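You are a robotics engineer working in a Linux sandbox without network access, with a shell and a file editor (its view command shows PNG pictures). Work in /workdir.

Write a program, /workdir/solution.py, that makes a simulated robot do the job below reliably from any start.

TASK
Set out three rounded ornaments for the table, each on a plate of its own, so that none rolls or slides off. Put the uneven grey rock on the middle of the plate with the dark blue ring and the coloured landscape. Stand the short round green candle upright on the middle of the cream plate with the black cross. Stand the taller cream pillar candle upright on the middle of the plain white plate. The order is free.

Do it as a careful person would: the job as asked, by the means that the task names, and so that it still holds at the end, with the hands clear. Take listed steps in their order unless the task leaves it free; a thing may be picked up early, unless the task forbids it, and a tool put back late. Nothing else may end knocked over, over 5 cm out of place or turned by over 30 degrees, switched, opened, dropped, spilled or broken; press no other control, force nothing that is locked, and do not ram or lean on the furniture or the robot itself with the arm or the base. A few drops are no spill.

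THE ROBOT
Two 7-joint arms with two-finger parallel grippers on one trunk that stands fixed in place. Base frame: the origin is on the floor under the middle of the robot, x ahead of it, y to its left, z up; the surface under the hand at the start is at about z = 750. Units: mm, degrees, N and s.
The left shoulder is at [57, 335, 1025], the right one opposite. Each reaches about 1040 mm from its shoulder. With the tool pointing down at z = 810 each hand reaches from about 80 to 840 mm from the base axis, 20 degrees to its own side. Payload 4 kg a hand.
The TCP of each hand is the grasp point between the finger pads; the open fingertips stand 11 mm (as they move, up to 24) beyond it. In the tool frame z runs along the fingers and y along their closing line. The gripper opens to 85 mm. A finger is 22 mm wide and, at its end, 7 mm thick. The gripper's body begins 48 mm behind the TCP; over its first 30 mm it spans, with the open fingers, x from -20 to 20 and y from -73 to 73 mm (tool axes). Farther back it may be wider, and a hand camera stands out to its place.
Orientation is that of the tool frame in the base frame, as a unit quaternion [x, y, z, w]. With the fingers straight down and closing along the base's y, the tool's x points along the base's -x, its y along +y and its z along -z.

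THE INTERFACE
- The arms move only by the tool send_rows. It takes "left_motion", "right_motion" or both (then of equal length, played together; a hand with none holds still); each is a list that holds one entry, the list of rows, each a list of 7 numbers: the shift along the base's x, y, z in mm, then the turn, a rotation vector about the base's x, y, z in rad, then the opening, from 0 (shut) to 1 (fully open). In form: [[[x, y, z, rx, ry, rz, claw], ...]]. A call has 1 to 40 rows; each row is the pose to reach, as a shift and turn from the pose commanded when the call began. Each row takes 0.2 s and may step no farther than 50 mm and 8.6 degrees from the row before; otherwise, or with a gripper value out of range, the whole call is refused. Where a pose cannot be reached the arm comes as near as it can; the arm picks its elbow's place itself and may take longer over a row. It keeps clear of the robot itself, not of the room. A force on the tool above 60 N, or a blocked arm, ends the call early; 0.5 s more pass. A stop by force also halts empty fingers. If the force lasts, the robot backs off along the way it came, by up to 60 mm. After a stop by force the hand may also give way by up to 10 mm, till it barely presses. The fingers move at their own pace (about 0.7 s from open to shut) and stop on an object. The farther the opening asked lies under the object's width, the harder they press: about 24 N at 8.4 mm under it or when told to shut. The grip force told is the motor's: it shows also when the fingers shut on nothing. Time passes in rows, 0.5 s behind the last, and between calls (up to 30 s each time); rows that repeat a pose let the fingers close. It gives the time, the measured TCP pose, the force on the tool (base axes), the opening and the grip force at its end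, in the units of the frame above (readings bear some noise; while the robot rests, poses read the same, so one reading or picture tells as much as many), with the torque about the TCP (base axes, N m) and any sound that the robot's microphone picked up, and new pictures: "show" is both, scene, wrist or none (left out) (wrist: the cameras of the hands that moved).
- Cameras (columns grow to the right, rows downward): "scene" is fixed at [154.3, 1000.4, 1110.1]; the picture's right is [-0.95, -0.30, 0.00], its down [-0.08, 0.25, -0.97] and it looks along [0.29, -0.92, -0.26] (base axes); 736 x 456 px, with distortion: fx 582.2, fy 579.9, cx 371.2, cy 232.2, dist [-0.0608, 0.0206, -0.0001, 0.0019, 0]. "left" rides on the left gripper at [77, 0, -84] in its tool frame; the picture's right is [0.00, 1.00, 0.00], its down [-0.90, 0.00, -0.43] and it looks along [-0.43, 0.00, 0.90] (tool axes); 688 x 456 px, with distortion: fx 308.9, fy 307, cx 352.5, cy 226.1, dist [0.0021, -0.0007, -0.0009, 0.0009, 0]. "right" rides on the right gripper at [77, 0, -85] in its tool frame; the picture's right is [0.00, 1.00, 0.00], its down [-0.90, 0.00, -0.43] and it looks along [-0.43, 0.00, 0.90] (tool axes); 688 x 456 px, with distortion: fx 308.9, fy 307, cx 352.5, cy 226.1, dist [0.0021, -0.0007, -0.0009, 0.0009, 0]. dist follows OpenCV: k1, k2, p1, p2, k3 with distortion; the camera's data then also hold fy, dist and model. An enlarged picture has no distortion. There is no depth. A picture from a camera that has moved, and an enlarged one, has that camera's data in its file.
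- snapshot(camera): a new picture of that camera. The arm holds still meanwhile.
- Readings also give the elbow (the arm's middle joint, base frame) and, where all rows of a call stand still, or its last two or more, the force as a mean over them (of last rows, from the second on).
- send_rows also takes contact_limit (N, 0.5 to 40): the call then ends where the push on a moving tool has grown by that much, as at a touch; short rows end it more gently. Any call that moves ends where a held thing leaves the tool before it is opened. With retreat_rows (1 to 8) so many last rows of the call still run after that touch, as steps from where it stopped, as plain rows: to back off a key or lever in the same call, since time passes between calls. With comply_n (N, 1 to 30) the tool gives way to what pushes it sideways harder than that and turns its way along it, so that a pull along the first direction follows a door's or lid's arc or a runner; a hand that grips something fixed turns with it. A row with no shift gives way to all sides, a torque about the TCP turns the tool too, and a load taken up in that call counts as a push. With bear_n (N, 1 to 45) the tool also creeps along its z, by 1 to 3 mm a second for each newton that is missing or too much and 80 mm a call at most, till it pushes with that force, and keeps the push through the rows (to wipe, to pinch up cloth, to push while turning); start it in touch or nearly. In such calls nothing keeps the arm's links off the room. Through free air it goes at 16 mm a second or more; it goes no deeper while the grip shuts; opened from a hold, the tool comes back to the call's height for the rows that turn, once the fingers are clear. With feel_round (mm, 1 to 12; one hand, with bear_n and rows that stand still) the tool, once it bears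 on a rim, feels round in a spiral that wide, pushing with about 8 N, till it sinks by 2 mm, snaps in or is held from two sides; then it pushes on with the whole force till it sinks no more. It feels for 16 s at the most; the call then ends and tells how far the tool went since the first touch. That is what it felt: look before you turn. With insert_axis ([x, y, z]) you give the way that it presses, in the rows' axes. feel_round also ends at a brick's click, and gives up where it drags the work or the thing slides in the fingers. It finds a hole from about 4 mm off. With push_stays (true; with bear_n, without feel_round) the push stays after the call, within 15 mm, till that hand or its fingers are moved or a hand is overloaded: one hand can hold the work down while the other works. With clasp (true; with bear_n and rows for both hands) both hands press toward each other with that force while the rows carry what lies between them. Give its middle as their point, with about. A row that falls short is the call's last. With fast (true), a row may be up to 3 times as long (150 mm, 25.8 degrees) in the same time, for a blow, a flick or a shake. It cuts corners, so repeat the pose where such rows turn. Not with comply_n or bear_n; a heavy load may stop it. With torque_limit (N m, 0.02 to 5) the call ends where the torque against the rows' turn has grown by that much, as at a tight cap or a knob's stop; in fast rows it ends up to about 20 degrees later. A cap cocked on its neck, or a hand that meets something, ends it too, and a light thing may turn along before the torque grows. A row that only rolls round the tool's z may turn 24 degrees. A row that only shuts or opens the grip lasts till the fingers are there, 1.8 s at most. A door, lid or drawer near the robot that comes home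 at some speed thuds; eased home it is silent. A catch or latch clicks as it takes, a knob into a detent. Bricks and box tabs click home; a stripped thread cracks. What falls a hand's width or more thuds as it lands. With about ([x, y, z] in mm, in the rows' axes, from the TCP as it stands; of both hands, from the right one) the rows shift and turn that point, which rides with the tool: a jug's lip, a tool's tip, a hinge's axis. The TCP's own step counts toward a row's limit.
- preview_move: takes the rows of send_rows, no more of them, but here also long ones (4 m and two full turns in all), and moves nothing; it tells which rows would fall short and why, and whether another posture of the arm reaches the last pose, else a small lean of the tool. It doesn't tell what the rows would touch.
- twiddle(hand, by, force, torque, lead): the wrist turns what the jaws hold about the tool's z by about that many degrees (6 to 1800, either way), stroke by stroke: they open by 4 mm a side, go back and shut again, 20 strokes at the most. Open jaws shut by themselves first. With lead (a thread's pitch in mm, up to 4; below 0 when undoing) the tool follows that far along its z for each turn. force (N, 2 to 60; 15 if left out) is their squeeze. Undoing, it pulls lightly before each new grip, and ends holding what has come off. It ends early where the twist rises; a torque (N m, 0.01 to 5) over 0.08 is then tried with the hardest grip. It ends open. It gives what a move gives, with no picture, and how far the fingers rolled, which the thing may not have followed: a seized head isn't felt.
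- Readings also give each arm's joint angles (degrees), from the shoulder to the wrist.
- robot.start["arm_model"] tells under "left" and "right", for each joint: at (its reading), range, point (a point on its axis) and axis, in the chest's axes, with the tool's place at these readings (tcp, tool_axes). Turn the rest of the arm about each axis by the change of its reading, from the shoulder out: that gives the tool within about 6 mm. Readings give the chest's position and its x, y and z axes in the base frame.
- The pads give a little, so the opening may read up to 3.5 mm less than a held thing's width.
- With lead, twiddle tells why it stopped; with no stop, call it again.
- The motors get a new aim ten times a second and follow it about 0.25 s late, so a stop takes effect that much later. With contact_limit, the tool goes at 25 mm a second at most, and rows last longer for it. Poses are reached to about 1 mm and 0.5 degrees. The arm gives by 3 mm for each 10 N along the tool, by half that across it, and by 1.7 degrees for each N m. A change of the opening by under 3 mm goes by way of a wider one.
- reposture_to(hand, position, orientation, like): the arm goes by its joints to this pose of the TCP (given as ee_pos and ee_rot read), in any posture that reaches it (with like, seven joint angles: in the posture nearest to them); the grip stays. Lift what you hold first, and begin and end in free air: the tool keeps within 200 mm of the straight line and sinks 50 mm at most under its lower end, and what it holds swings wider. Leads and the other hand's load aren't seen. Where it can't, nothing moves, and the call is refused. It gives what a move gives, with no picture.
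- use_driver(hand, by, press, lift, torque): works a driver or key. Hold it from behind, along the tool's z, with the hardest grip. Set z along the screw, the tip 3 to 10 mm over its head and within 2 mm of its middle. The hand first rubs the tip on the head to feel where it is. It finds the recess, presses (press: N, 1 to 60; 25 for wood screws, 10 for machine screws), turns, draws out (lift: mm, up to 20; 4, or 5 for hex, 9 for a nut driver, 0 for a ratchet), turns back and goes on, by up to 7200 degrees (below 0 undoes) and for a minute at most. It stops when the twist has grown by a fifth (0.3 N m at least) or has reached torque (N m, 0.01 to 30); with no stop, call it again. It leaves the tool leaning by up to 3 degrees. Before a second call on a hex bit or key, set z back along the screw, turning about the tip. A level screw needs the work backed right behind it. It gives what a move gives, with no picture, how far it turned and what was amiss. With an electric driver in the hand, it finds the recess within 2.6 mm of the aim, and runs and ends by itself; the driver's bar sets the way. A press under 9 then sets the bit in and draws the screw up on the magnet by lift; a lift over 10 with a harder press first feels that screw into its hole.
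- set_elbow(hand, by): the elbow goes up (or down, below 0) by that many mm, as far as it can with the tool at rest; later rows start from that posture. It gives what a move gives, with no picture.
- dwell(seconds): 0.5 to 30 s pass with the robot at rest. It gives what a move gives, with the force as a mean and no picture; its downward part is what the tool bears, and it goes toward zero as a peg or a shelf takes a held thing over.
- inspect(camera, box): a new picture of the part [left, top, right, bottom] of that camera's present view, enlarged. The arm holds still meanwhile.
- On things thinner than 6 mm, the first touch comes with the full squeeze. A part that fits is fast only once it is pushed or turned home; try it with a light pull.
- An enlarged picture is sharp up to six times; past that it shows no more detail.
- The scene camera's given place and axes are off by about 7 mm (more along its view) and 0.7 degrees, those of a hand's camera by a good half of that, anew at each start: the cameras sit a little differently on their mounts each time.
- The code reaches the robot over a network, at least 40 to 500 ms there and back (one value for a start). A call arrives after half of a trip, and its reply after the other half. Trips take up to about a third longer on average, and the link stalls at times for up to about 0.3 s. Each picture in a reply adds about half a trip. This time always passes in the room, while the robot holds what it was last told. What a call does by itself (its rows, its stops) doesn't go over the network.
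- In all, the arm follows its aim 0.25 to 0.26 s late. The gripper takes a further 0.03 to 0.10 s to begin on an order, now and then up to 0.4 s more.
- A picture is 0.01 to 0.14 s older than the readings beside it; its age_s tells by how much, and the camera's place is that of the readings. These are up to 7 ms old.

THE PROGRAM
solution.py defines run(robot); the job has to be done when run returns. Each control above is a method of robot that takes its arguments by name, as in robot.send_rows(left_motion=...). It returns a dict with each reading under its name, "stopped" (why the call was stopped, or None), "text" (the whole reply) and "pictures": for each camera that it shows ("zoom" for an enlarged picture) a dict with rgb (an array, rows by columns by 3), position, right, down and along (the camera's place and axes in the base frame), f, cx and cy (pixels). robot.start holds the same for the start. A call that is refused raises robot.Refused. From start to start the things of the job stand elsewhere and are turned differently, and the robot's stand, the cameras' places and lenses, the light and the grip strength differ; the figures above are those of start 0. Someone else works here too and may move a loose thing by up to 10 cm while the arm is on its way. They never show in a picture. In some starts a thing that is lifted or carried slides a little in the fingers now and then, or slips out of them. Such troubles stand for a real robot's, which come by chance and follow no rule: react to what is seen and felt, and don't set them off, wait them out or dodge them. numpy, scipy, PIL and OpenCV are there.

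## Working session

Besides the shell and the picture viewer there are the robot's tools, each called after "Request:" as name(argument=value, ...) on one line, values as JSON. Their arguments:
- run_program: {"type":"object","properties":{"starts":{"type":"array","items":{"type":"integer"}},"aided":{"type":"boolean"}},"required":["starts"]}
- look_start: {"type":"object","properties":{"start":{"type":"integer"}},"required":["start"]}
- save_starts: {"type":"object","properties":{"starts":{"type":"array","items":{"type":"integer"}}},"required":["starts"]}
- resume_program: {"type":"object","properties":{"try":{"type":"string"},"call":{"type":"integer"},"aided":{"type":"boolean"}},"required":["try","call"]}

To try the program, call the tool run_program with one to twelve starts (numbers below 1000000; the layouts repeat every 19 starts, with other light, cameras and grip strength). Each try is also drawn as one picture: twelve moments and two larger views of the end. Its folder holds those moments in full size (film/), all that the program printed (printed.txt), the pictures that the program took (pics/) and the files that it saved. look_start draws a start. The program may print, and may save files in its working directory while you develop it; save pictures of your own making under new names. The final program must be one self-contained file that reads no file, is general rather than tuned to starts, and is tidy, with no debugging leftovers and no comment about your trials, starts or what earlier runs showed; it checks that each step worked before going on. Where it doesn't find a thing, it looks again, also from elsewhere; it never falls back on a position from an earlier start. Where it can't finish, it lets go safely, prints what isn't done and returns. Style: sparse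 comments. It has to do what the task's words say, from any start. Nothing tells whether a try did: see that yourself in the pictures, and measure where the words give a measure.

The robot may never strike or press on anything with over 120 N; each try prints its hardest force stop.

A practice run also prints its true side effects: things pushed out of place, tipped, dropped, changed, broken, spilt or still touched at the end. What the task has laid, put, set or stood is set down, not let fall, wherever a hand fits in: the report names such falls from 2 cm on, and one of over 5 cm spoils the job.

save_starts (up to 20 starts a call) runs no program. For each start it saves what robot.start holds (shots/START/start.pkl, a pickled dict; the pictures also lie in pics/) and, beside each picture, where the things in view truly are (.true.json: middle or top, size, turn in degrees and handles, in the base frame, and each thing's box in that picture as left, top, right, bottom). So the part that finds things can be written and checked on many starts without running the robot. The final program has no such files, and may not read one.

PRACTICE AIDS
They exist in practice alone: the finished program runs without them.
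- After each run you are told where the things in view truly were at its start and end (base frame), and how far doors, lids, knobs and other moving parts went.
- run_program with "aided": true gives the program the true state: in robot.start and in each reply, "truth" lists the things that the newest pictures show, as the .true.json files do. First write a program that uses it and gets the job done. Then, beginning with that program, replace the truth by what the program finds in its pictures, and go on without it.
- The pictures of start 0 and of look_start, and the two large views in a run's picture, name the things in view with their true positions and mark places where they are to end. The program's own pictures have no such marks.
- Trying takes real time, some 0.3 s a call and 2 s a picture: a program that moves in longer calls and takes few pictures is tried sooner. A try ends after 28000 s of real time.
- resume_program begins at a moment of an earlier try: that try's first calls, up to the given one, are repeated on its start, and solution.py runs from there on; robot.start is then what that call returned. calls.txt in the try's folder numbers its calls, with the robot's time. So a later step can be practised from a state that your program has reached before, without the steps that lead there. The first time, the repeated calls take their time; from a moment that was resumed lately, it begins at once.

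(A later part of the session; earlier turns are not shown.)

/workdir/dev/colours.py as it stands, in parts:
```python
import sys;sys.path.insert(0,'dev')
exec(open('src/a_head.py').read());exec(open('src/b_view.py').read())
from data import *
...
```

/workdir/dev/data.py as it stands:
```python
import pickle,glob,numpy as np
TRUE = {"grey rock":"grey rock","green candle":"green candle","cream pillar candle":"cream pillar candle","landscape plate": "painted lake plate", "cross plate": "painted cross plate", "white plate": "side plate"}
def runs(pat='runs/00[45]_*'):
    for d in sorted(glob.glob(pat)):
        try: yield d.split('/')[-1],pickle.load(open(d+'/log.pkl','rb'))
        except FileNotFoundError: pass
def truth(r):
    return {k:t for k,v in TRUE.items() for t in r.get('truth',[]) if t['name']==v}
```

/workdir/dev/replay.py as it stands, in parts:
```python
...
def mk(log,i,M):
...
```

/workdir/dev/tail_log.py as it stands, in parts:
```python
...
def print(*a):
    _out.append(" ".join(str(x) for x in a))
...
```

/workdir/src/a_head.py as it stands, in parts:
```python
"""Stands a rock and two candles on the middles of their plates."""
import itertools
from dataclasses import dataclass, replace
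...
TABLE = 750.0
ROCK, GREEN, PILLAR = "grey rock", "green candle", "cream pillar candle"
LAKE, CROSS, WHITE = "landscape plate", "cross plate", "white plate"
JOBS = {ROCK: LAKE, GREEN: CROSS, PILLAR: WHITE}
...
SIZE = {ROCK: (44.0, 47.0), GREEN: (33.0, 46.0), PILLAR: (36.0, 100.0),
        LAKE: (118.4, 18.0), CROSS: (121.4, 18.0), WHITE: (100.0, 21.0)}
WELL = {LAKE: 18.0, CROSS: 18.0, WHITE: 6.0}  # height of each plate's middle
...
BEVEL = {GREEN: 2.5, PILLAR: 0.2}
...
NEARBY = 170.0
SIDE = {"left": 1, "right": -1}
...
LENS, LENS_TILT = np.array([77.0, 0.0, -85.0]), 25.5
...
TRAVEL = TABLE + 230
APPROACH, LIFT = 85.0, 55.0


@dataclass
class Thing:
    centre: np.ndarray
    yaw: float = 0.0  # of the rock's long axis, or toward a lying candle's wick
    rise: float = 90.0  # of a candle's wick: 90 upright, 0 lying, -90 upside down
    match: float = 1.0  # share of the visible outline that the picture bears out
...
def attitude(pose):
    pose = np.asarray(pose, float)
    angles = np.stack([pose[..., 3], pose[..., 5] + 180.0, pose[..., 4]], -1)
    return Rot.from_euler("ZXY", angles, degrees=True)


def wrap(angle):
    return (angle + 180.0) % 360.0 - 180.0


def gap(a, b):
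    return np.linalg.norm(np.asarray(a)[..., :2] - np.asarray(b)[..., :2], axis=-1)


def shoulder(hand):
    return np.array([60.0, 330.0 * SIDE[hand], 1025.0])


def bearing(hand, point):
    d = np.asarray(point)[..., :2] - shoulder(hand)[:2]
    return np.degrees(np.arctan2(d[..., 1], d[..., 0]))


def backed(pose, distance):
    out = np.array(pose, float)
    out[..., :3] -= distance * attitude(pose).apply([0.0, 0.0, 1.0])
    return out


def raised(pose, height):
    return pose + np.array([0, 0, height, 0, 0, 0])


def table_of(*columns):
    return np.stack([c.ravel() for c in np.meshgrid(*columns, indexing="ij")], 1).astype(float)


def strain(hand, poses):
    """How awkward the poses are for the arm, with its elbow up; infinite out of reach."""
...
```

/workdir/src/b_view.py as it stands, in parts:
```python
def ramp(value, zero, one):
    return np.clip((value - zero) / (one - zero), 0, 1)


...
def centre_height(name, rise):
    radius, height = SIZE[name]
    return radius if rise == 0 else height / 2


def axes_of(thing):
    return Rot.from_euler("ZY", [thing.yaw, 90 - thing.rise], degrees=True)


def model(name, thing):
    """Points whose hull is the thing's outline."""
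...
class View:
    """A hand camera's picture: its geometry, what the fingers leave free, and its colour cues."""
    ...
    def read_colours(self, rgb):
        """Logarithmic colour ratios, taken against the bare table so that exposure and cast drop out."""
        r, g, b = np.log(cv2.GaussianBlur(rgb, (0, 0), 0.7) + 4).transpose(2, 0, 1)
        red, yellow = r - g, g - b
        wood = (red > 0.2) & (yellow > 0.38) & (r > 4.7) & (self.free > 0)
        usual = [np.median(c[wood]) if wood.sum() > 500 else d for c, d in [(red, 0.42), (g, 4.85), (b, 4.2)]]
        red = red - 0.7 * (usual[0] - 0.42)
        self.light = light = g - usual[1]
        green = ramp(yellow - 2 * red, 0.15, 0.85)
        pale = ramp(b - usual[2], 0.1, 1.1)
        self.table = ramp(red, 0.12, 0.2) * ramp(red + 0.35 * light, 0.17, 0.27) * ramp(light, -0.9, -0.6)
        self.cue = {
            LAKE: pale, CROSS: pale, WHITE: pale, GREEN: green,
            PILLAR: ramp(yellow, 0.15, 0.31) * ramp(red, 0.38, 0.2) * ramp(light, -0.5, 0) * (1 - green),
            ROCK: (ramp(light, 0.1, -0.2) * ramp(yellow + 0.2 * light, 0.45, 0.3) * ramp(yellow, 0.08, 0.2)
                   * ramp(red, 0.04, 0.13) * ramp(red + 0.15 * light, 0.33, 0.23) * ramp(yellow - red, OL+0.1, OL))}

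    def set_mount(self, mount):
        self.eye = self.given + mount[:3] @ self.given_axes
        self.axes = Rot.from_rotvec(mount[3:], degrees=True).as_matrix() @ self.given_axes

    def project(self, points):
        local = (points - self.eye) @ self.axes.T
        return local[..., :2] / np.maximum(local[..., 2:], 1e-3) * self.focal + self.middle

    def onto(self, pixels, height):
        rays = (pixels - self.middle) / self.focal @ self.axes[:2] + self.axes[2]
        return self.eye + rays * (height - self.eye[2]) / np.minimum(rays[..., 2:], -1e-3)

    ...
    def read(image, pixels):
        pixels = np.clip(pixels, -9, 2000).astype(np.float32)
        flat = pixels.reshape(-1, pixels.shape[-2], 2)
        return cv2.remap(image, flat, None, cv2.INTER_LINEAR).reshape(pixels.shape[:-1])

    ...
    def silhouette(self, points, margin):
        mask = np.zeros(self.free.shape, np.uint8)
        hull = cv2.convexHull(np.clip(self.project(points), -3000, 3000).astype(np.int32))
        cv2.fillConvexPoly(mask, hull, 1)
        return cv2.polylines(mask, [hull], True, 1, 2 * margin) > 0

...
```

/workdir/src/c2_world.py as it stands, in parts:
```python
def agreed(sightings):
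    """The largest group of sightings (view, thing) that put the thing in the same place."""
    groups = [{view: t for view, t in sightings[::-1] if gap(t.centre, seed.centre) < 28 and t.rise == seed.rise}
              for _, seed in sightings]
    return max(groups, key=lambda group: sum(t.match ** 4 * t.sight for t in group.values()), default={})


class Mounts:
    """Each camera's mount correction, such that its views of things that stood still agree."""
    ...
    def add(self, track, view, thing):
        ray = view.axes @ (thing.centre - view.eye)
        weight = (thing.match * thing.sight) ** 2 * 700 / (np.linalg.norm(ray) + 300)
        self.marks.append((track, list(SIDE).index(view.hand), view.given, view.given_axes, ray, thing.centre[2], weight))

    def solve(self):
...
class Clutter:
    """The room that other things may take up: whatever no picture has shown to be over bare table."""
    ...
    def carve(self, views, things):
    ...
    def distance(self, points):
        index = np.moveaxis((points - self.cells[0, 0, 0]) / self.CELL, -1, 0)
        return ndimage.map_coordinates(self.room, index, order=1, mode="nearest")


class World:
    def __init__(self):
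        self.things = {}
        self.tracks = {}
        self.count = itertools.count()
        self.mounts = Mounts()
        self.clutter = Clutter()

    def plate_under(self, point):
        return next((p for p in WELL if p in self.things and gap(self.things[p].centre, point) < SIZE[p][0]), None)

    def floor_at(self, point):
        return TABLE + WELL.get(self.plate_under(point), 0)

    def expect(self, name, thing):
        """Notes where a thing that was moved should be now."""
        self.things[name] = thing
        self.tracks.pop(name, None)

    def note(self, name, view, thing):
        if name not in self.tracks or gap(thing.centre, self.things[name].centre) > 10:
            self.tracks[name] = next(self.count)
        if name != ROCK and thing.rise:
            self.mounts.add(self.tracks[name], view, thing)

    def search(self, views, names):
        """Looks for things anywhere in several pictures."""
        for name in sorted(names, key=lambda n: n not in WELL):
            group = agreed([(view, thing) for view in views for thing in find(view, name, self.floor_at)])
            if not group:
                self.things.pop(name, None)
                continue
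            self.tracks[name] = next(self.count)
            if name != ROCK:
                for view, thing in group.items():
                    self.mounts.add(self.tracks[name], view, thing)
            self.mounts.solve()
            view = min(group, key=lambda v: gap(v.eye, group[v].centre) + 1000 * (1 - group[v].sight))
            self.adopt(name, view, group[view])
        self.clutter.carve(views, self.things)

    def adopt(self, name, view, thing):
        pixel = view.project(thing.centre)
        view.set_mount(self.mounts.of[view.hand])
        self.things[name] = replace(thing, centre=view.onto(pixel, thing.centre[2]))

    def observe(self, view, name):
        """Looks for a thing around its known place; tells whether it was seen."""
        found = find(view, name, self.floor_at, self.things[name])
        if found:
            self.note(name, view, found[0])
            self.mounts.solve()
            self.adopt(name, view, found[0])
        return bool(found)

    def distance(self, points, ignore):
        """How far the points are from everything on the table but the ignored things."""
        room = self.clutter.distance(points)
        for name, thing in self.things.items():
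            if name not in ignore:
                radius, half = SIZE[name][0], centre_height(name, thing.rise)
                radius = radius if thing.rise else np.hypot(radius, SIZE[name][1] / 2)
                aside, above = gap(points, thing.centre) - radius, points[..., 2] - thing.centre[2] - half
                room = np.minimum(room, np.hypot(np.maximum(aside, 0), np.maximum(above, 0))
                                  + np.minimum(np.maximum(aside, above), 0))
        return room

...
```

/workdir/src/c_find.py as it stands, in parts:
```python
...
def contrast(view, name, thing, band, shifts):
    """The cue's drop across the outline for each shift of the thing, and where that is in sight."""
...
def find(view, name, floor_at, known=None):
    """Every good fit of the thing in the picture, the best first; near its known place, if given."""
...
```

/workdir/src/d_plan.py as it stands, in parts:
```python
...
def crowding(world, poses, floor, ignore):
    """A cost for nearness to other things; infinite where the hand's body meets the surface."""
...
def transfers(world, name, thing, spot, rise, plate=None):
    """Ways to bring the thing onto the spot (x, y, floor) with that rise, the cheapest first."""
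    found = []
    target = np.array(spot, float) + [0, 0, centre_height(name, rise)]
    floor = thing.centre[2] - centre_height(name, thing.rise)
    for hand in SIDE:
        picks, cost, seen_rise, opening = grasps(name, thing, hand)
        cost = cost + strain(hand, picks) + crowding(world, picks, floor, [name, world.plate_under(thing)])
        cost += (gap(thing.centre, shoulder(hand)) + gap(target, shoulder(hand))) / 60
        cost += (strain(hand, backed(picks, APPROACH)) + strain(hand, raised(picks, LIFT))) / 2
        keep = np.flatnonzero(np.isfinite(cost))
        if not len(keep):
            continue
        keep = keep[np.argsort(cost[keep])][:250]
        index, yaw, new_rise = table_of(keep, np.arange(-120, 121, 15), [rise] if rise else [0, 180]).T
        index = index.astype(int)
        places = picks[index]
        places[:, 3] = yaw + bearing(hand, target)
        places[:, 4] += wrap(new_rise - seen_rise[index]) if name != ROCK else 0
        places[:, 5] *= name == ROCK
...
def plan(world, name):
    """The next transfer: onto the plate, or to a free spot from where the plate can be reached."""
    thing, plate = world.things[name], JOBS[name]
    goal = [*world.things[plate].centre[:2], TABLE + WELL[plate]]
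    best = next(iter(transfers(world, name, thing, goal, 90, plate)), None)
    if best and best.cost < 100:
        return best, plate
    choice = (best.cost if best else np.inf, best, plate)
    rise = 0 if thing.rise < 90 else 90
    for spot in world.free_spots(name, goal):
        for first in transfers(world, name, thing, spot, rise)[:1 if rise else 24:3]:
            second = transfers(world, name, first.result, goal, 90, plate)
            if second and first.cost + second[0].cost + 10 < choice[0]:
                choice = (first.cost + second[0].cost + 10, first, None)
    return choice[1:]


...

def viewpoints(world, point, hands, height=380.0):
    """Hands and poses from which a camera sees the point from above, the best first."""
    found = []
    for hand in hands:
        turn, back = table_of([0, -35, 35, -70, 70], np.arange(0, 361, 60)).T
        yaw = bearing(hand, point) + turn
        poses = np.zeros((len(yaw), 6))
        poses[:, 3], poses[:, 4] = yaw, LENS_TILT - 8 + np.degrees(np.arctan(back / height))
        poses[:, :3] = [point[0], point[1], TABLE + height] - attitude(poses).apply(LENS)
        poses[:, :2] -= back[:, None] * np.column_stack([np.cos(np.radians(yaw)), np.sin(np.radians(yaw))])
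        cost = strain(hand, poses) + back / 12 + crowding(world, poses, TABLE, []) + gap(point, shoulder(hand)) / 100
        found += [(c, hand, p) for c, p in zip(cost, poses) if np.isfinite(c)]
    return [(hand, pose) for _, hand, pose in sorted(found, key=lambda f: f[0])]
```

```bash
cd /workdir && sed -i 's/ramp(yellow - red, OL+0.1, OL)/ramp(yellow - red, 0.26, 0.16)/' src/b_view.py && cat >> src/c_find.py <<'E'


def coverage(view, name, thing):
    """How much of the thing's expected silhouette shows its colour."""
    inside = view.silhouette(model(name, thing), 0) & (view.free > 0)
    return view.cue[name][inside].mean() if inside.any() else 0.0


def shows_wick(view, name, thing):
    """Whether there is a small dark mark where the candle's wick should be."""
    tip = thing.centre + axes_of(thing).apply([0, 0, SIZE[name][1] / 2 + 3])
    size = int(3 * view.focal[0] / np.linalg.norm(tip - view.eye)) * 2 + 3
    marks = cv2.morphologyEx(view.light, cv2.MORPH_BLACKHAT, np.ones((size, size), np.uint8))
    return marks[view.silhouette(tip + 5 * np.concatenate([np.eye(3), -np.eye(3)]), 1)].max(initial=0)
E
sed -i 's/return cv2.polylines(mask, \[hull\], True, 1, 2 \* margin) > 0/return cv2.polylines(mask, [hull], True, 1, 2 * margin + 1) > 0/' src/b_view.py
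cat > dev/cov.py <<'E'
import sys;sys.path.insert(0,'dev')
from replay import *
np.set_printoptions(precision=2)
TM=pickle.load(open('dev/truemounts.pkl','rb'))
C={n:[] for n in JOBS};W={}
for run,log in runs():
    for i in range(6,len(log)):
        tag,h,r=log[i];v,T=mk(log,i,{h:TM[run,h]})
        th=lambda n,d=0:Thing(np.array([*T[n]['centre'][:2],T[n]['foot_top_z'][0]+SIZE[n][1]/2])+d,T[n]['yaw'])
        low=tag in JOBS and log[i-1][0]==tag and not(i+1<len(log) and log[i+1][0]==tag)
        if low and tag in T:
            f=np.cross([0,0,1],v.axes[0]);C[tag].append([coverage(v,tag,th(tag,d*f)) for d in(0,-20,20,-40,40)])
        for n in BEVEL:
            if n in T and tag in('all',n) and not low and gap(v.eye,T[n]['centre'])<150:
                W.setdefault((n,tag=='all'),[]).append([shows_wick(v,n,th(n)),shows_wick(v,n,th(n,np.array([14,8,0])))])
for n in C: print(n,np.min(C[n],0),np.median(C[n],0),np.max(C[n],0))
for k in W: print(k,len(W[k]),np.percentile(W[k],[0,10,50,100],axis=0).T.ravel())
E
python dev/cov.py
```

```text
grey rock [0.77 0.71 0.49 0.53 0.22] [0.82 0.84 0.61 0.75 0.32] [0.86 0.88 0.67 0.82 0.36]
green candle [0.98 0.96 0.62 0.97 0.26] [0.99 0.99 0.64 0.99 0.3 ] [1.   1.   0.71 0.99 0.35]
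cream pillar candle [0.65 0.64 0.51 0.59 0.33] [0.82 0.81 0.65 0.79 0.44] [0.91 0.9  0.72 0.88 0.48]
('green candle', True) 31 [0.16 0.2  0.24 0.57 0.01 0.01 0.01 0.02]
('green candle', False) 19 [0.47 0.48 0.77 1.77 0.01 0.01 0.02 0.03]
('cream pillar candle', True) 28 [0.35 0.41 0.58 1.05 0.   0.01 0.01 0.01]
('cream pillar candle', False) 16 [0.13 1.07 1.45 1.96 0.   0.01 0.01 0.03]
```

```bash
cd /workdir && cat > dev/cov.py <<'E'
import sys;sys.path.insert(0,'dev')
from replay import *
np.set_printoptions(precision=2)
TM=pickle.load(open('dev/truemounts.pkl','rb'))
C={n:[] for n in JOBS};W={}
def borne(v,n,th):
    drop,seen=contrast(v,n,th,16,np.zeros((1,3)));return ramp(drop,.05,.3).sum()/max(seen.sum(),1),seen.mean()
def iou(v,n,th):
    p=model(n,th);k=int(14*v.focal[0]/np.linalg.norm(th.centre-v.eye))
    ins=v.silhouette(p,0);out=v.silhouette(p,k)&~ins;f=v.free>0
    return v.cue[n][ins&f].mean()-v.cue[n][out&f].mean()
for run,log in runs():
    for i in range(6,len(log)):
        tag,h,r=log[i]
        low=tag in JOBS and log[i-1][0]==tag and not(i+1<len(log) and log[i+1][0]==tag)
        if not low: continue
        v,T=mk(log,i,{h:TM[run,h]})
        th=lambda n,d=0:Thing(np.array([*T[n]['centre'][:2],T[n]['foot_top_z'][0]+SIZE[n][1]/2])+d,T[n]['yaw']+(0 if n!=ROCK else 0))
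        if low and tag in T:
            f=np.cross([0,0,1],v.axes[0]);C[tag].append([iou(v,tag,th(tag,d*f)) for d in(0,-4,4,-15,15,-25,25,-40,40)])
for n in C: print(n,np.min(C[n],0),np.max(C[n],0),sep='\n  ')
E
python dev/cov.py
```

```text
grey rock
  [ 0.62  0.58  0.6   0.41  0.42  0.19  0.23 -0.12  0.03]
  [0.76 0.76 0.71 0.66 0.63 0.44 0.46 0.29 0.19]
green candle
  [ 0.91  0.66  0.8  -0.    0.36 -0.03  0.17 -0.01 -0.02]
  [0.99 0.82 0.93 0.22 0.66 0.05 0.34 0.1  0.08]
cream pillar candle
  [ 0.65  0.61  0.62  0.2   0.54 -0.14  0.38 -0.28  0.2 ]
  [ 0.9   0.81  0.87  0.39  0.75  0.14  0.61 -0.08  0.36]
```

```bash
cd /workdir && python - <<'E'
p='src/c_find.py';s=open(p).read()
s=s[:s.index('def coverage')]+'''def in_place(view, name, thing):
    """Whether the thing's colour fills its expected silhouette and not what lies around that."""
    points = model(name, thing)
    margin = int(14 * view.focal[0] / np.linalg.norm(thing.centre - view.eye))
    inside = view.silhouette(points, 0) & (view.free > 0)
    around = view.silhouette(points, margin) & (view.free > 0) & ~inside
    return inside.any() and around.any() and view.cue[name][inside].mean() - view.cue[name][around].mean() > 0.42


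def shows_wick(view, name, thing):
    """Whether there is a small dark mark where the candle's wick should be."""
    tip = thing.centre + axes_of(thing).apply([0, 0, SIZE[name][1] / 2 + 3])
    size = int(3 * view.focal[0] / np.linalg.norm(tip - view.eye)) * 2 + 3
    marks = cv2.morphologyEx(view.light, cv2.MORPH_BLACKHAT, np.ones((size, size), np.uint8))
    return marks[view.silhouette(tip + 5 * np.concatenate([np.eye(3), -np.eye(3)]), 1)].max(initial=0) > 0.08


def with_wick(view, name, thing, known):
    """The fitted candle, turned the way its wick points."""
    if thing.rise:
        return thing if shows_wick(view, name, thing) else replace(thing, rise=-90)
    beyond = (view.eye - thing.centre) @ axes_of(thing).apply([0, 0, 1])
    if abs(beyond) < SIZE[name][1] / 2 + 70:
        return replace(thing, yaw=known.yaw + wrap(2 * (thing.yaw - known.yaw)) / 2)
    facing = replace(thing, yaw=thing.yaw + 180 * (beyond < 0))
    return replace(facing, yaw=facing.yaw + 180 * (not shows_wick(view, name, facing)))
'''
open(p,'w').write(s)

p='src/c2_world.py';s=open(p).read()
a=s.index('class World');b=s.index('    def distance(self, points, ignore)')
s=s[:a]+'''class World:
    def __init__(self):
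        self.things = {}
        self.tracks = {}  # a thing's track lasts for as long as it stands still
        self.numbers = itertools.count()
        self.mounts = Mounts()
        self.clutter = Clutter()
        self.failed_grasps = []

    def plate_under(self, point):
        return next((p for p in WELL if p in self.things and gap(self.things[p].centre, point) < SIZE[p][0]), None)

    def floor_at(self, point):
        return TABLE + WELL.get(self.plate_under(point), 0)

    def expect(self, name, thing):
        self.things[name] = thing
        self.tracks[name] = next(self.numbers)

    def adopt(self, name, sightings):
        """Takes the thing's place from the most direct sighting, after all have refined the mounts."""
        if name != ROCK:
            for view, thing in sightings.items():
                self.mounts.add(self.tracks[name], view, thing)
            self.mounts.solve()
        view, thing = min(sightings.items(), key=lambda s: gap(s[0].eye, s[1].centre) - 1000 * s[1].sight)
        pixel = view.project(thing.centre)
        view.set_mount(self.mounts.of[view.hand])
        self.things[name] = replace(thing, centre=view.onto(pixel, thing.centre[2]))

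    def search(self, views, names):
        """Looks for things anywhere in several pictures."""
        for name in sorted(names, key=lambda n: n not in WELL):
            self.things.pop(name, None)
            sightings = agreed([(view, thing) for view in views for thing in find(view, name, self.floor_at)])
            if sightings:
                self.tracks[name] = next(self.numbers)
                self.adopt(name, sightings)
        self.clutter.carve(views, self.things)

    def observe(self, view, name):
        """Looks for a thing around its known place; tells whether it was seen."""
        known = self.things[name]
        found = find(view, name, self.floor_at, known)
        if not found:
            return False
        thing = with_wick(view, name, found[0], known) if name in BEVEL else found[0]
        if gap(thing.centre, known.centre) > 10:
            self.expect(name, thing)
        self.adopt(name, {view: thing})
        return True

'''+s[b:]
open(p,'w').write(s)

p='src/d_plan.py';s=open(p).read()
s=s.replace('world.plate_under(thing)','world.plate_under(thing.centre)')
s=s.replace('''        keep = np.flatnonzero(np.isfinite(cost))
''','''        for failed_hand, failed in world.failed_grasps:
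            cost += 6 * ((failed_hand == hand) & (np.abs(picks - failed).max(1) < 15))
        keep = np.flatnonzero(np.isfinite(cost))
''')
s=s.replace('''    best = next(iter(transfers(world, name, thing, goal, 90, plate)), None)
''','''    if world.distance(np.array([goal]) + [0, 0, 10], [name, plate])[0] < SIZE[name][0]:
        return None, None
    best = next(iter(transfers(world, name, thing, goal, 90, plate)), None)
''')
a=s.index('def viewpoints')
s=s[:a]+'''def viewpoints(world, point, height=380.0):
    """Hands and poses, unlike one another, from which a camera sees the point from above; the best first."""
    found = []
    for hand in SIDE:
        turn, back = table_of([0, -35, 35, -70, 70], np.arange(0, 361, 60)).T
        yaw = bearing(hand, point) + turn
        poses = np.zeros((len(yaw), 6))
        poses[:, 3], poses[:, 4] = yaw, LENS_TILT - 8 + np.degrees(np.arctan(back / height))
        poses[:, :3] = [point[0], point[1], TABLE + height] - attitude(poses).apply(LENS)
        poses[:, :2] -= back[:, None] * np.column_stack([np.cos(np.radians(yaw)), np.sin(np.radians(yaw))])
        cost = strain(hand, poses) + back / 12 + crowding(world, poses, TABLE, []) + gap(point, shoulder(hand)) / 100
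        found += [(c, hand, p) for c, p in zip(cost, poses) if np.isfinite(c)]
    chosen = []
    for _, hand, pose in sorted(found, key=lambda f: f[0]):
        if all(np.abs(pose - other).max() > 60 for _, other in chosen):
            chosen.append((hand, pose))
    return chosen[:3]
'''
open(p,'w').write(s)

p='src/a_head.py';s=open(p).read()
s=s.replace('APPROACH, LIFT = 85.0, 55.0\n','''APPROACH, LIFT = 85.0, 55.0
# x, y, yaw and pitch of the left hand; the right hand mirrors it
SWEEP = [(450, 330, -90, 35), (370, 380, 0, 25), (450, 300, 65, 30), (700, 260, 0, 30)]
SWEEP_SHIFTS = [(0, 0), (60, -60), (-30, 90)]
GRIP = {ROCK: (28, 58), GREEN: (63, 72), PILLAR: (67, 76)}  # openings of a sound hold
CENTRED = {ROCK: 15.0, GREEN: 8.0, PILLAR: 8.0}
TRIES, ROUNDS = 8, 4
''')
open(p,'w').write(s)
E
cat > src/e_arms.py <<'E'


class Trouble(Exception):
    pass


class Arms:
    def __init__(self, robot):
        self.robot = robot
        self.now = robot.start
        self.claw = {hand: 1.0 for hand in SIDE}

    def pose(self, hand):
        """The hand's pose, its yaw counted the way the wrist is wound."""
        place = self.now[hand + "_ee_pos"]
        yaw, roll, pitch = (Rot.from_quat(self.now[hand + "_ee_rot"])
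                            * Rot.from_euler("x", 180, degrees=True)).as_euler("ZXY", degrees=True)
        joints = self.now[hand + "_joint angles"]
        wound = bearing(hand, place) - SIDE[hand] * (joints[6] + joints[4] * np.cos(np.radians(joints[5])))
        return np.array([*place, wound + wrap(yaw - wound), -pitch, roll])

    def width(self, hand):
        return self.now[hand + "_gripper_width"]

    def rows(self, hand, way):
        turn = (attitude(way[1:]) * attitude(way[0]).inv()).as_rotvec()
        return [np.column_stack([way[1:, :3] - way[0, :3], turn, np.full(len(turn), self.claw[hand])]).tolist()]

    def play(self, **arguments):
        try:
            self.now = self.robot.send_rows(**arguments)
        except self.robot.Refused as refusal:
            raise Trouble(f"a move was refused: {refusal}") from refusal
        return self.now["stopped"]

    def send(self, goals, step=40.0, **limits):
        """Moves the hands straight to their goals, easing in and out; returns why they stopped, if so."""
        begin = {hand: self.pose(hand) for hand in goals}
        ways = np.array([goals[hand] - begin[hand] for hand in goals], float)
        turning = np.abs(ways[:, 3:]).sum(1).max()
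        count = int(np.ceil(max(np.linalg.norm(ways[:, :3], axis=1).max() / step, turning / min(step / 4, 7.5)))) + 2
        speed = np.minimum(np.minimum(np.arange(1, count + 1), np.arange(count, 0, -1)), 3)
        share = np.append(0, np.cumsum(speed) / speed.sum())[:, None]
        size = 22 if turning > 160 else 40
        for i in range(0, count, size):
            motions = {hand + "_motion": self.rows(hand, begin[hand] + share[i:i + size + 1] * way)
                       for hand, way in zip(goals, ways)}
            if self.play(**motions, **limits):
                break
        return self.now["stopped"]

    def miss(self, hand, goal):
        now = self.pose(hand)
        turn = (attitude(now) * attitude(goal).inv()).magnitude()
        return max(np.linalg.norm(now[:3] - goal[:3]), 2 * np.degrees(turn))

    def move(self, hand, goal, step=40.0, **limits):
        stopped = self.send({hand: goal}, step, **limits)
        if stopped or self.miss(hand, goal) > 6:
            raise Trouble(stopped or f"the {hand} hand fell short")

    @staticmethod
    def above(hand, pose):
        high = np.tile(raised(pose, TRAVEL - pose[2]), (8, 1))
        inward = (shoulder(hand) - pose[:3])[:2] / gap(shoulder(hand), pose)
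        high[:, :2] += np.outer(np.arange(8) * 15, inward)
        return high[np.argmax(np.isfinite(strain(hand, high)))]

    def travel(self, hand, goal):
        """Moves an empty hand over everything in the working area."""
        now = self.pose(hand)
        if gap(now, goal) > 40 or np.abs(now - goal)[3:].max() > 20:
            for end in (now, goal):
                if end[2] < TRAVEL - 10 and self.send({hand: self.above(hand, end)}):
                    raise Trouble(self.now["stopped"])
        self.move(hand, goal)

    def park(self, hand):
        rest = np.array([380, 440 * SIDE[hand], 1080, 0, 10, 0], float)
        if self.miss(hand, rest) > 15:
            self.travel(hand, rest)

    def bring(self, hand, goal):
        self.park("left" if hand == "right" else "right")
        self.travel(hand, goal)

    def grip(self, hand, opening):
        self.claw[hand] = opening / 85.0
        self.play(**{hand + "_motion": [[[0] * 6 + [self.claw[hand]]] * 2]})
        return self.width(hand)

    def holds(self, hand):
        return self.claw[hand] == 0 and self.width(hand) > 12

    def lower(self, hand, place, depth=10.0):
        """Lowers a load until it rests, and tells whether it does; an early touch must be felt twice."""
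        touch = place[2]
        for _ in range(4):
            if not self.send({hand: raised(place, -depth)}, 3, contact_limit=2.5) or not self.holds(hand):
                break
            height = self.pose(hand)[2]
            if height < place[2] + 8 or abs(height - touch) < 4:
                return True
            touch = height
        return False
E
cat > src/f_job.py <<'E'


class Job:
    def __init__(self, robot):
        self.robot = robot
        self.arms = Arms(robot)
        self.world = World()
        self.shifts = itertools.cycle(SWEEP_SHIFTS)
        self.attempts = 0

    def view(self, hand):
        picture = self.robot.snapshot(camera=hand)["pictures"][hand]
        return View(hand, picture, self.arms.width(hand), self.world.mounts.of[hand])

    def search(self, names):
        """Sweeps both cameras over the table, from other places each time."""
        arms, views = self.arms, []
        dx, dy = next(self.shifts)
        for hand in SIDE:
            if arms.pose(hand)[2] < TRAVEL - 10 or arms.pose(hand)[1] * SIDE[hand] < 100:
                arms.park(hand)
        for x, y, yaw, pitch in SWEEP:
            arms.send({hand: np.array([x + dx, (y + dy) * s, 1130, yaw * s, pitch, 0]) for hand, s in SIDE.items()})
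            views += [self.view(hand) for hand in SIDE]
        self.world.search(views, names)

    def look_over(self, point, names):
        """Looks down on a point, from other sides if need be, until all these things are seen."""
        for hand, pose in viewpoints(self.world, point):
            with suppress(Trouble):
                self.arms.bring(hand, pose)
                view = self.view(hand)
                if all([self.world.observe(view, name) for name in names]):
                    return True
        return False

    def locate(self, name):
        """Finds a thing afresh: where it was last seen, or else anywhere on the table."""
        things = self.world.things
        for attempt in range(len(SWEEP_SHIFTS) + 1):
            if attempt:
                self.search([name])
            if name in things and self.look_over(things[name].centre, [name]):
                return True
        return False

    def find_wick(self, name):
        """Looks at a lying candle from beyond the end that is nearer to the robot."""
        thing = self.world.things[name]
        axis = axes_of(thing).apply([0, 0, 1])
        self.look_over(thing.centre - 190 * axis * np.sign(axis @ (thing.centre - [450, 0, 0])), [name])

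    def approach(self, name):
        """Brings an open hand over the thing, anew whenever that is seen to have moved."""
        arms, world = self.arms, self.world
        for _ in range(5):
            known = world.things[name]
            move, plate = plan(world, name)
            if move is None:
                raise Trouble("there is no way to bring it onto its plate")
            arms.claw[move.hand] = move.opening / 85
            arms.bring(move.hand, backed(move.pick, APPROACH))
            if not world.observe(self.view(move.hand), name):
                raise Trouble("it was not seen under the hand")
            thing = world.things[name]
            turned = abs(wrap(2 * (thing.yaw - known.yaw))) / 2 if name == ROCK or not thing.rise else 0
            if gap(thing.centre, known.centre) < 7 and thing.rise == known.rise and turned < 12:
                move.pick[:3] += thing.centre - known.centre
                return move, plate
        raise Trouble("it did not stay in one place")

    def take(self, name, move):
        arms, hand = self.arms, move.hand
        arms.move(hand, backed(move.pick, APPROACH - 25), 15)
        arms.move(hand, move.pick, 5, contact_limit=5)
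        if not in_place(self.view(hand), name, self.world.things[name]):
            raise Trouble("it was not between the fingers")
        low, high = GRIP[name]
        if not low < arms.grip(hand, 0) < high:
            self.open(move)
            raise Trouble("the fingers did not close on it squarely")

    def bear(self, name, move, goal, step=20.0):
        """Moves the loaded hand, keeping track of where its load would come down."""
        try:
            self.arms.move(move.hand, goal, step)
        finally:
            below = self.arms.pose(move.hand)[:2]
            centre = np.append(below, self.world.floor_at(below) + centre_height(name, move.result.rise))
            self.world.expect(name, replace(move.result, centre=centre))
        if not self.arms.holds(move.hand):
            raise Trouble("it slipped out of the fingers")

    def carry(self, name, move, start, end):
        for pose in carry_route(self.world, name, move.hand, start, end, [name]):
            self.bear(name, move, pose)

    def aim(self, name, move, plate):
        """The pose that centres the load on its plate as seen now, or None if the plate isn't seen."""
        view = self.view(move.hand)
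        load = model(name, move.result) + (self.arms.pose(move.hand) - move.place)[:3]
        view.free[view.silhouette(np.concatenate([load, load - [0, 0, 20]]), 15)] = 0
        if not self.world.observe(view, plate):
            return None
        return move.place + np.pad((self.world.things[plate].centre - move.result.centre)[:2], (0, 4))

    def put_on(self, name, move, plate):
        """Lowers the load onto the plate's middle, following the plate if that is seen to have moved."""
        place, height = move.place, LIFT
        for _ in range(8):
            self.bear(name, move, raised(place, height), 15)
            seen = self.aim(name, move, plate)
            if seen is None:
                if height > 2 * LIFT:
                    break
                height += LIFT
                continue
            moved, place = gap(seen, place) > 7, seen
            height = LIFT
            if moved:
                continue
            self.bear(name, move, raised(place, LIFT - 5), 15)
            rests = self.arms.lower(move.hand, place)
            if not self.arms.holds(move.hand):
                raise Trouble("it slipped out of the fingers")
            seen = self.aim(name, move, plate)
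            if rests and (seen is None or gap(seen, place) < 6):
                return
        del self.world.things[plate]
        raise Trouble("it could not be centred over its plate")

    def put_back(self, name, move):
        """Sets a load down where it came from, or failing that right below."""
        arms, hand = self.arms, move.hand
        try:
            self.carry(name, move, raised(arms.pose(hand), move.place[2] - arms.pose(hand)[2]), move.pick)
            self.bear(name, move, raised(move.pick, LIFT), 15)
        finally:
            if arms.holds(hand):
                here = arms.pose(hand)
                arms.lower(hand, raised(here, move.pick[2] - here[2]), 25)

    def open(self, move):
        self.arms.grip(move.hand, 85)

    def transfer(self, name):
        arms = self.arms
        move, plate = self.approach(name)
        try:
            self.take(name, move)
            self.carry(name, move, move.pick, move.place)
            if plate:
                self.put_on(name, move, plate)
            else:
                self.bear(name, move, raised(move.place, LIFT), 15)
                if not arms.lower(move.hand, move.place):
                    raise Trouble("it did not come to rest")
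        except Trouble:
            self.world.failed_grasps.append((move.hand, move.pick))
            if arms.holds(move.hand):
                self.put_back(name, move)
            raise
        finally:
            self.open(move)
            arms.send({move.hand: backed(arms.pose(move.hand), APPROACH)}, 15)

    def settle(self, name):
        """Works on one ornament until it is seen on its plate's middle; returns what is amiss, if anything."""
        things, plate = self.world.things, JOBS[name]
        amiss = "it is not upright on the middle of its plate"
        for attempt in range(TRIES + 1):
            if not self.locate(name):
                return "it was not found"
            near = plate in things and gap(things[name].centre, things[plate].centre) < NEARBY
            if (near or plate not in things) and not self.locate(plate):
                return "its plate was not found"
            if things[name].rise == 90 and gap(things[name].centre, things[plate].centre) < CENTRED[name]:
                return None
            if attempt < TRIES:
                self.attempts += 1
                try:
                    if things[name].rise == 0:
                        self.find_wick(name)
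                    self.transfer(name)
                except Trouble as trouble:
                    amiss = str(trouble)
                    print(f"The {name}: {amiss}.")
        return amiss

    def run(self):
        """Goes over the ornaments until a whole round finds nothing left to move."""
        amiss = dict.fromkeys(JOBS, "it was not checked")
        try:
            self.search(list(SIZE))
            for _ in range(ROUNDS):
                before = self.attempts
                for name in JOBS:
                    amiss[name] = self.settle(name)
                if self.attempts == before:
                    break
        except Trouble as trouble:
            print(f"Stopped: {trouble}.")
        for hand in SIDE:
            with suppress(Trouble):
                self.arms.park(hand)
        for name, reason in amiss.items():
            print(f"Not done, the {name}: {reason}." if reason else f"The {name} stands on the {JOBS[name]}.")


def run(robot):
    Job(robot).run()
E
sed -i 's/^import itertools/import itertools\nfrom contextlib import suppress/' src/a_head.py
cat > dev/tail_dev.py <<'E'


import pickle, time, traceback
np.set_printoptions(precision=1, suppress=True, linewidth=200)
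TRUE = {ROCK: ROCK, GREEN: GREEN, PILLAR: PILLAR, LAKE: "painted lake plate", CROSS: "painted cross plate", WHITE: "side plate"}
LOG, _out, _st = [], [], {}
_print = print
def note(*a): _out.append(f"[{_st['job'].arms.now.get('time', 0):.0f}] " + " ".join(str(x) for x in a))
def print(*a):
    note("PRINT", *a)
    if "stands on" not in a[0]: _print(a[0][:110])
def _view(self, hand):
    reply = self.robot.snapshot(camera=hand)
    p = dict(reply["pictures"][hand]); rgb = p["rgb"]
    LOG.append(dict(hand=hand, picture=p, truth=reply.get("truth", []), width=self.arms.width(hand), mount=self.world.mounts.of[hand], tags=[]))
    v = View(hand, p, self.arms.width(hand), self.world.mounts.of[hand]); v.log = len(LOG) - 1
    return v
Job.view = _view
def _true(i, name): return next((t for t in LOG[i]["truth"] if t["name"] == TRUE[name]), None)
def _desc(th, t):
    s = f"{th.centre} yaw {th.yaw:.0f} rise {th.rise:.0f} m {th.match:.2f} s {th.sight:.2f}"
    return s + (f" ERR {gap(th.centre, t['centre']):.1f} true yaw {t['yaw']} tilt {t['tilt']}" if t else "")
_obs = World.observe
def _observe(self, view, name):
    ok = _obs(self, view, name); t = _true(view.log, name)
    LOG[view.log]["tags"].append((name, ok, self.things[name]))
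    note("see", view.log, name, _desc(self.things[name], t) if ok else f"MISSED {t}")
    return ok
World.observe = _observe
_srch = World.search
def _search(self, views, names):
    _srch(self, views, names)
    for n in names:
        t = next((x for x in (_true(v.log, n) for v in views) if x), None)
        note("search", n, _desc(self.things[n], t) if n in self.things else "MISSED", "views", sum(m[0] == self.tracks.get(n) for m in self.mounts.marks))
World.search = _search
_plan = plan
def plan(world, name):
    t = time.process_time(); m, p = _plan(world, name)
    note("plan", name, p, *((m.hand, round(m.cost), m.pick.round(), m.place.round()) if m else ("NONE",)), f"{time.process_time() - t:.1f}s")
    return m, p
_route = carry_route
def carry_route(*a):
    r = _route(*a); note("route", r[1].round(), "aside", round(gap(r[1], (r[0] + r[2]) / 2)), "lift", round(r[0][2] - max(a[3][2], a[4][2]))); return r
_lower = Arms.lower
def _low(self, hand, place, *a):
    ok = _lower(self, hand, place, *a); note("lower", ok, self.pose(hand) - place, self.width(hand)); return ok
Arms.lower = _low
_grip = Arms.grip
def _g(self, hand, o):
    w = _grip(self, hand, o); note("grip", hand, o, w); return w
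Arms.grip = _g
_play = Arms.play
def _p(self, **k):
    s = _play(self, **k)
    if s and "contact_limit" not in k: note("STOP", s[:150])
    return s
Arms.play = _p
def run(robot):
    job = _st["job"] = Job(robot)
    try:
        if "prelude" in globals(): prelude(job)
        job.run()
    except Exception:
        _print(traceback.format_exc())
    finally:
        for l in LOG: l["tags"] = [(n, ok, th.__dict__) for n, ok, th in l["tags"]]
        pickle.dump(LOG, open("log.pkl", "wb"))
        open("notes.txt", "w").write("\n".join(_out) + "\n")
E
cat > dev/build.sh <<'E'
#!/bin/bash
cd /workdir
cat src/a_head.py src/b_view.py <(printf '\n\n') src/c_find.py src/c2_world.py src/d_plan.py src/e_arms.py src/f_job.py "$@" | cat -s | python -c "
import sys,re
s=sys.stdin.read()
s=re.sub(r'\n+(?=\n(def |class |@dataclass|# A pose))','\n\n',s)
s=re.sub(r'(@dataclass|toward the left\.)\n+','\\\\1\n',s)
open('solution.py','w').write(s)"
python -m py_compile solution.py && wc -l solution.py
E
chmod +x dev/build.sh; dev/build.sh dev/tail_dev.py; sed -n 1,75p solution.py | tail -45
```

```text
1020 solution.py
                 [82, 0, -95, 30], [0, 0, -105, 40], [0, 0, -155, 46], [55, 0, -180, 38],
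                 [0, 0, -210, 48], [0, 0, -260, 48], [0, 0, -315, 52]], float)
TRAVEL = TABLE + 230
APPROACH, LIFT = 85.0, 55.0
# x, y, yaw and pitch of the left hand; the right hand mirrors it
SWEEP = [(450, 330, -90, 35), (370, 380, 0, 25), (450, 300, 65, 30), (700, 260, 0, 30)]
SWEEP_SHIFTS = [(0, 0), (60, -60), (-30, 90)]
GRIP = {ROCK: (28, 58), GREEN: (63, 72), PILLAR: (67, 76)}  # openings of a sound hold
CENTRED = {ROCK: 15.0, GREEN: 8.0, PILLAR: 8.0}
TRIES, ROUNDS = 8, 4


@dataclass
class Thing:
    centre: np.ndarray
    yaw: float = 0.0  # of the rock's long axis, or toward a lying candle's wick
    rise: float = 90.0  # of a candle's wick: 90 upright, 0 lying, -90 upside down
    match: float = 1.0  # share of the visible outline that the picture bears out
    sight: float = 1.0  # share of the outline that was in sight


# A pose is (x, y, z, yaw, pitch, roll). At zero angles the fingers point down and the camera is
# on the +x side; pitch swings the fingers toward the camera's side, roll toward the left.
def attitude(pose):
    pose = np.asarray(pose, float)
    angles = np.stack([pose[..., 3], pose[..., 5] + 180.0, pose[..., 4]], -1)
    return Rot.from_euler("ZXY", angles, degrees=True)


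def wrap(angle):
    return (angle + 180.0) % 360.0 - 180.0


def gap(a, b):
    return np.linalg.norm(np.asarray(a)[..., :2] - np.asarray(b)[..., :2], axis=-1)


def shoulder(hand):
    return np.array([60.0, 330.0 * SIDE[hand], 1025.0])


def bearing(hand, point):
    d = np.asarray(point)[..., :2] - shoulder(hand)[:2]
    return np.degrees(np.arctan2(d[..., 1], d[..., 0]))
```

Request:
run_program(starts=[19,25,22], aided=true)

```text
start 19: the program ran to its end; ended at 1086 s after 718 calls; force stops 0; side effects: none; picture: runs/006_start19/film.png
truly, at the start (base frame, mm): grey rock middle [732.0, -332.0, 773.0], turned 64.0 degrees; painted lake plate middle [353.0, -298.0, 759.0], turned -99.0 degrees; green candle middle [529.0, 66.0, 776.0], turned 72.0 degrees; painted cross plate middle [802.0, -93.0, 759.0], turned 178.0 degrees; cream pillar candle middle [360.0, 497.0, 804.0], turned 0.0 degrees; side plate middle [432.0, 298.0, 760.0], turned -111.0 degrees; mug middle [650.0, 400.0, 797.0], turned -160.0 degrees; gas knob middle [698.0, -478.0, 789.0], turned to 0.0 degrees (shut 0.0, open 120.0); teaspoon middle [590.0, 530.0, 757.0], turned -10.0 degrees; mug middle [800.0, 380.0, 797.0], turned 150.0 degrees
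truly, at the end (base frame, mm): grey rock middle [726.0, -329.0, 773.0], turned 71.0 degrees; painted lake plate middle [353.0, -298.0, 759.0], turned -99.0 degrees; green candle middle [810.0, -89.0, 794.0], turned 34.0 degrees; painted cross plate middle [802.0, -93.0, 759.0], turned 178.0 degrees; cream pillar candle middle [434.0, 300.0, 810.0], turned -35.0 degrees; side plate middle [432.0, 298.0, 760.0], turned -111.0 degrees; paper towel middle [521.0, -584.0, 753.0], its own corners [[638.0, -554.0, 752.0], [442.0, -505.0, 760.0], [410.0, -615.0, 751.0], [614.0, -665.0, 751.0]], 93% lying open; smoked plastic grounds cup middle [359.0, -671.0, 778.0], turned 172.0 degrees; black chamber stand middle [538.0, -614.0, 786.0], turned 180.0 degrees; bamboo stirring paddle middle [577.0, -596.0, 772.0], turned 142.0 degrees; black coffee scoop middle [470.0, -680.0, 756.0], turned 142.0 degrees; mug middle [650.0, 400.0, 797.0], turned -160.0 degrees; teaspoon middle [590.0, 530.0, 757.0], turned -10.0 degrees; gas knob middle [698.0, -478.0, 789.0], turned to 0.0 degrees (shut 0.0, open 120.0); butane burner middle [693.0, -515.0, 792.0], turned 171.0 degrees
truly, parts that move: gas knob turns from 0 (shut) to 120 (open) degrees: 0 at the start, 0 to 0 on the way, 0 at the end; igniter button slides from 0 (shut) to 4 (open) mm: -0 at the start, -0 to -0 on the way, -0 at the end
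The green candle: it was not seen under the hand.
The grey rock: it could not be centred over its plate.
The grey rock: it could not be centred over its plate.
Not done, the grey rock: its plate was not found.
Not done, the green candle: it is not upright on the middle of its plate.

start 25: the program ran to its end; ended at 228 s after 126 calls; force stops 0; side effects: none; picture: runs/006_start25/film.png
truly, at the start (base frame, mm): grey rock middle [893.0, -477.0, 773.0], turned -73.0 degrees; painted lake plate middle [482.0, -332.0, 759.0], turned 173.0 degrees; green candle middle [917.0, 137.0, 776.0], turned 52.0 degrees; painted cross plate middle [902.0, -230.0, 759.0], turned 105.0 degrees; cream pillar candle middle [418.0, 223.0, 804.0], turned -147.0 degrees; side plate middle [490.0, 15.0, 760.0], turned 23.0 degrees; smoked plastic grounds cup middle [409.0, -721.0, 778.0], turned 172.0 degrees; black coffee scoop middle [520.0, -730.0, 756.0], turned 142.0 degrees; black chamber stand middle [588.0, -664.0, 786.0], turned 180.0 degrees; paper towel middle [571.0, -634.0, 753.0], its own corners [[688.0, -604.0, 752.0], [492.0, -555.0, 760.0], [460.0, -665.0, 751.0], [664.0, -715.0, 751.0]], 93% lying open; bamboo stirring paddle middle [627.0, -646.0, 772.0], turned 142.0 degrees; mug middle [700.0, 350.0, 797.0], turned -160.0 degrees
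truly, at the end (base frame, mm): grey rock middle [482.0, -333.0, 791.0], turned -2.0 degrees; painted lake plate middle [482.0, -332.0, 759.0], turned 173.0 degrees; green candle middle [903.0, -231.0, 794.0], turned 20.0 degrees; painted cross plate middle [902.0, -230.0, 759.0], turned 105.0 degrees; cream pillar candle middle [491.0, 16.0, 810.0], turned -167.0 degrees; side plate middle [490.0, 15.0, 760.0], turned 23.0 degrees; smoked plastic grounds cup middle [409.0, -721.0, 778.0], turned 172.0 degrees; paper towel middle [571.0, -634.0, 753.0], its own corners [[688.0, -604.0, 752.0], [492.0, -555.0, 760.0], [460.0, -665.0, 751.0], [664.0, -715.0, 751.0]], 93% lying open; teaspoon middle [640.0, 480.0, 757.0], turned -10.0 degrees; black chamber stand middle [588.0, -664.0, 786.0], turned 180.0 degrees; bamboo stirring paddle middle [627.0, -646.0, 772.0], turned 142.0 degrees; black coffee scoop middle [520.0, -730.0, 756.0], turned 142.0 degrees; mug middle [700.0, 350.0, 797.0], turned -160.0 degrees
truly, parts that move: gas knob turns from 0 (shut) to 120 (open) degrees: 0 at the start, 0 to 0 on the way, 0 at the end; igniter button slides from 0 (shut) to 4 (open) mm: -0 at the start, -0 to -0 on the way, -0 at the end; dial turns from 0 (shut) to 355 (open) degrees: 0 at the start, 0 to 0 on the way, 0 at the end

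start 22: the program ran to its end; ended at 224 s after 110 calls; force stops 0; side effects: none; picture: runs/006_start22/film.png
truly, at the start (base frame, mm): grey rock middle [712.0, -283.0, 773.0], turned -122.0 degrees; painted lake plate middle [427.0, -245.0, 759.0], turned -14.0 degrees; green candle middle [843.0, 178.0, 776.0], turned -136.0 degrees; painted cross plate middle [770.0, -45.0, 759.0], turned 85.0 degrees; cream pillar candle middle [474.0, 391.0, 804.0], turned -25.0 degrees; side plate middle [413.0, 45.0, 760.0], turned 166.0 degrees; mug middle [650.0, 350.0, 797.0], turned -160.0 degrees; smoked plastic grounds cup middle [359.0, -721.0, 778.0], turned 172.0 degrees; teaspoon middle [590.0, 480.0, 757.0], turned -10.0 degrees; black coffee scoop middle [470.0, -730.0, 756.0], turned 142.0 degrees; mug middle [800.0, 330.0, 797.0], turned 150.0 degrees; paper towel middle [521.0, -634.0, 753.0], its own corners [[638.0, -604.0, 752.0], [442.0, -555.0, 760.0], [410.0, -665.0, 751.0], [614.0, -715.0, 751.0]], 93% lying open; black chamber stand middle [538.0, -664.0, 786.0], turned 180.0 degrees; bamboo stirring paddle middle [577.0, -646.0, 772.0], turned 142.0 degrees
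truly, at the end (base frame, mm): grey rock middle [425.0, -245.0, 791.0], turned -151.0 degrees; painted lake plate middle [427.0, -245.0, 759.0], turned -14.0 degrees; green candle middle [768.0, -45.0, 794.0], turned -150.0 degrees; painted cross plate middle [770.0, -45.0, 759.0], turned 85.0 degrees; cream pillar candle middle [412.0, 44.0, 810.0], turned -82.0 degrees; side plate middle [413.0, 45.0, 760.0], turned 166.0 degrees; teaspoon middle [590.0, 480.0, 757.0], turned -10.0 degrees; paper towel middle [521.0, -634.0, 753.0], its own corners [[638.0, -604.0, 752.0], [442.0, -555.0, 760.0], [410.0, -665.0, 751.0], [614.0, -715.0, 751.0]], 93% lying open; bamboo stirring paddle middle [577.0, -646.0, 772.0], turned 142.0 degrees; mug middle [650.0, 350.0, 797.0], turned -160.0 degrees; black chamber stand middle [538.0, -664.0, 786.0], turned 180.0 degrees; smoked plastic grounds cup middle [359.0, -721.0, 778.0], turned 172.0 degrees; black coffee scoop middle [470.0, -730.0, 756.0], turned 142.0 degrees; gas knob middle [698.0, -528.0, 789.0], turned to 0.0 degrees (shut 0.0, open 120.0)
truly, parts that move: gas knob turns from 0 (shut) to 120 (open) degrees: 0 at the start, 0 to 0 on the way, 0 at the end; dial turns from 0 (shut) to 355 (open) degrees: 0 at the start, 0 to 0 on the way, 0 at the end
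```

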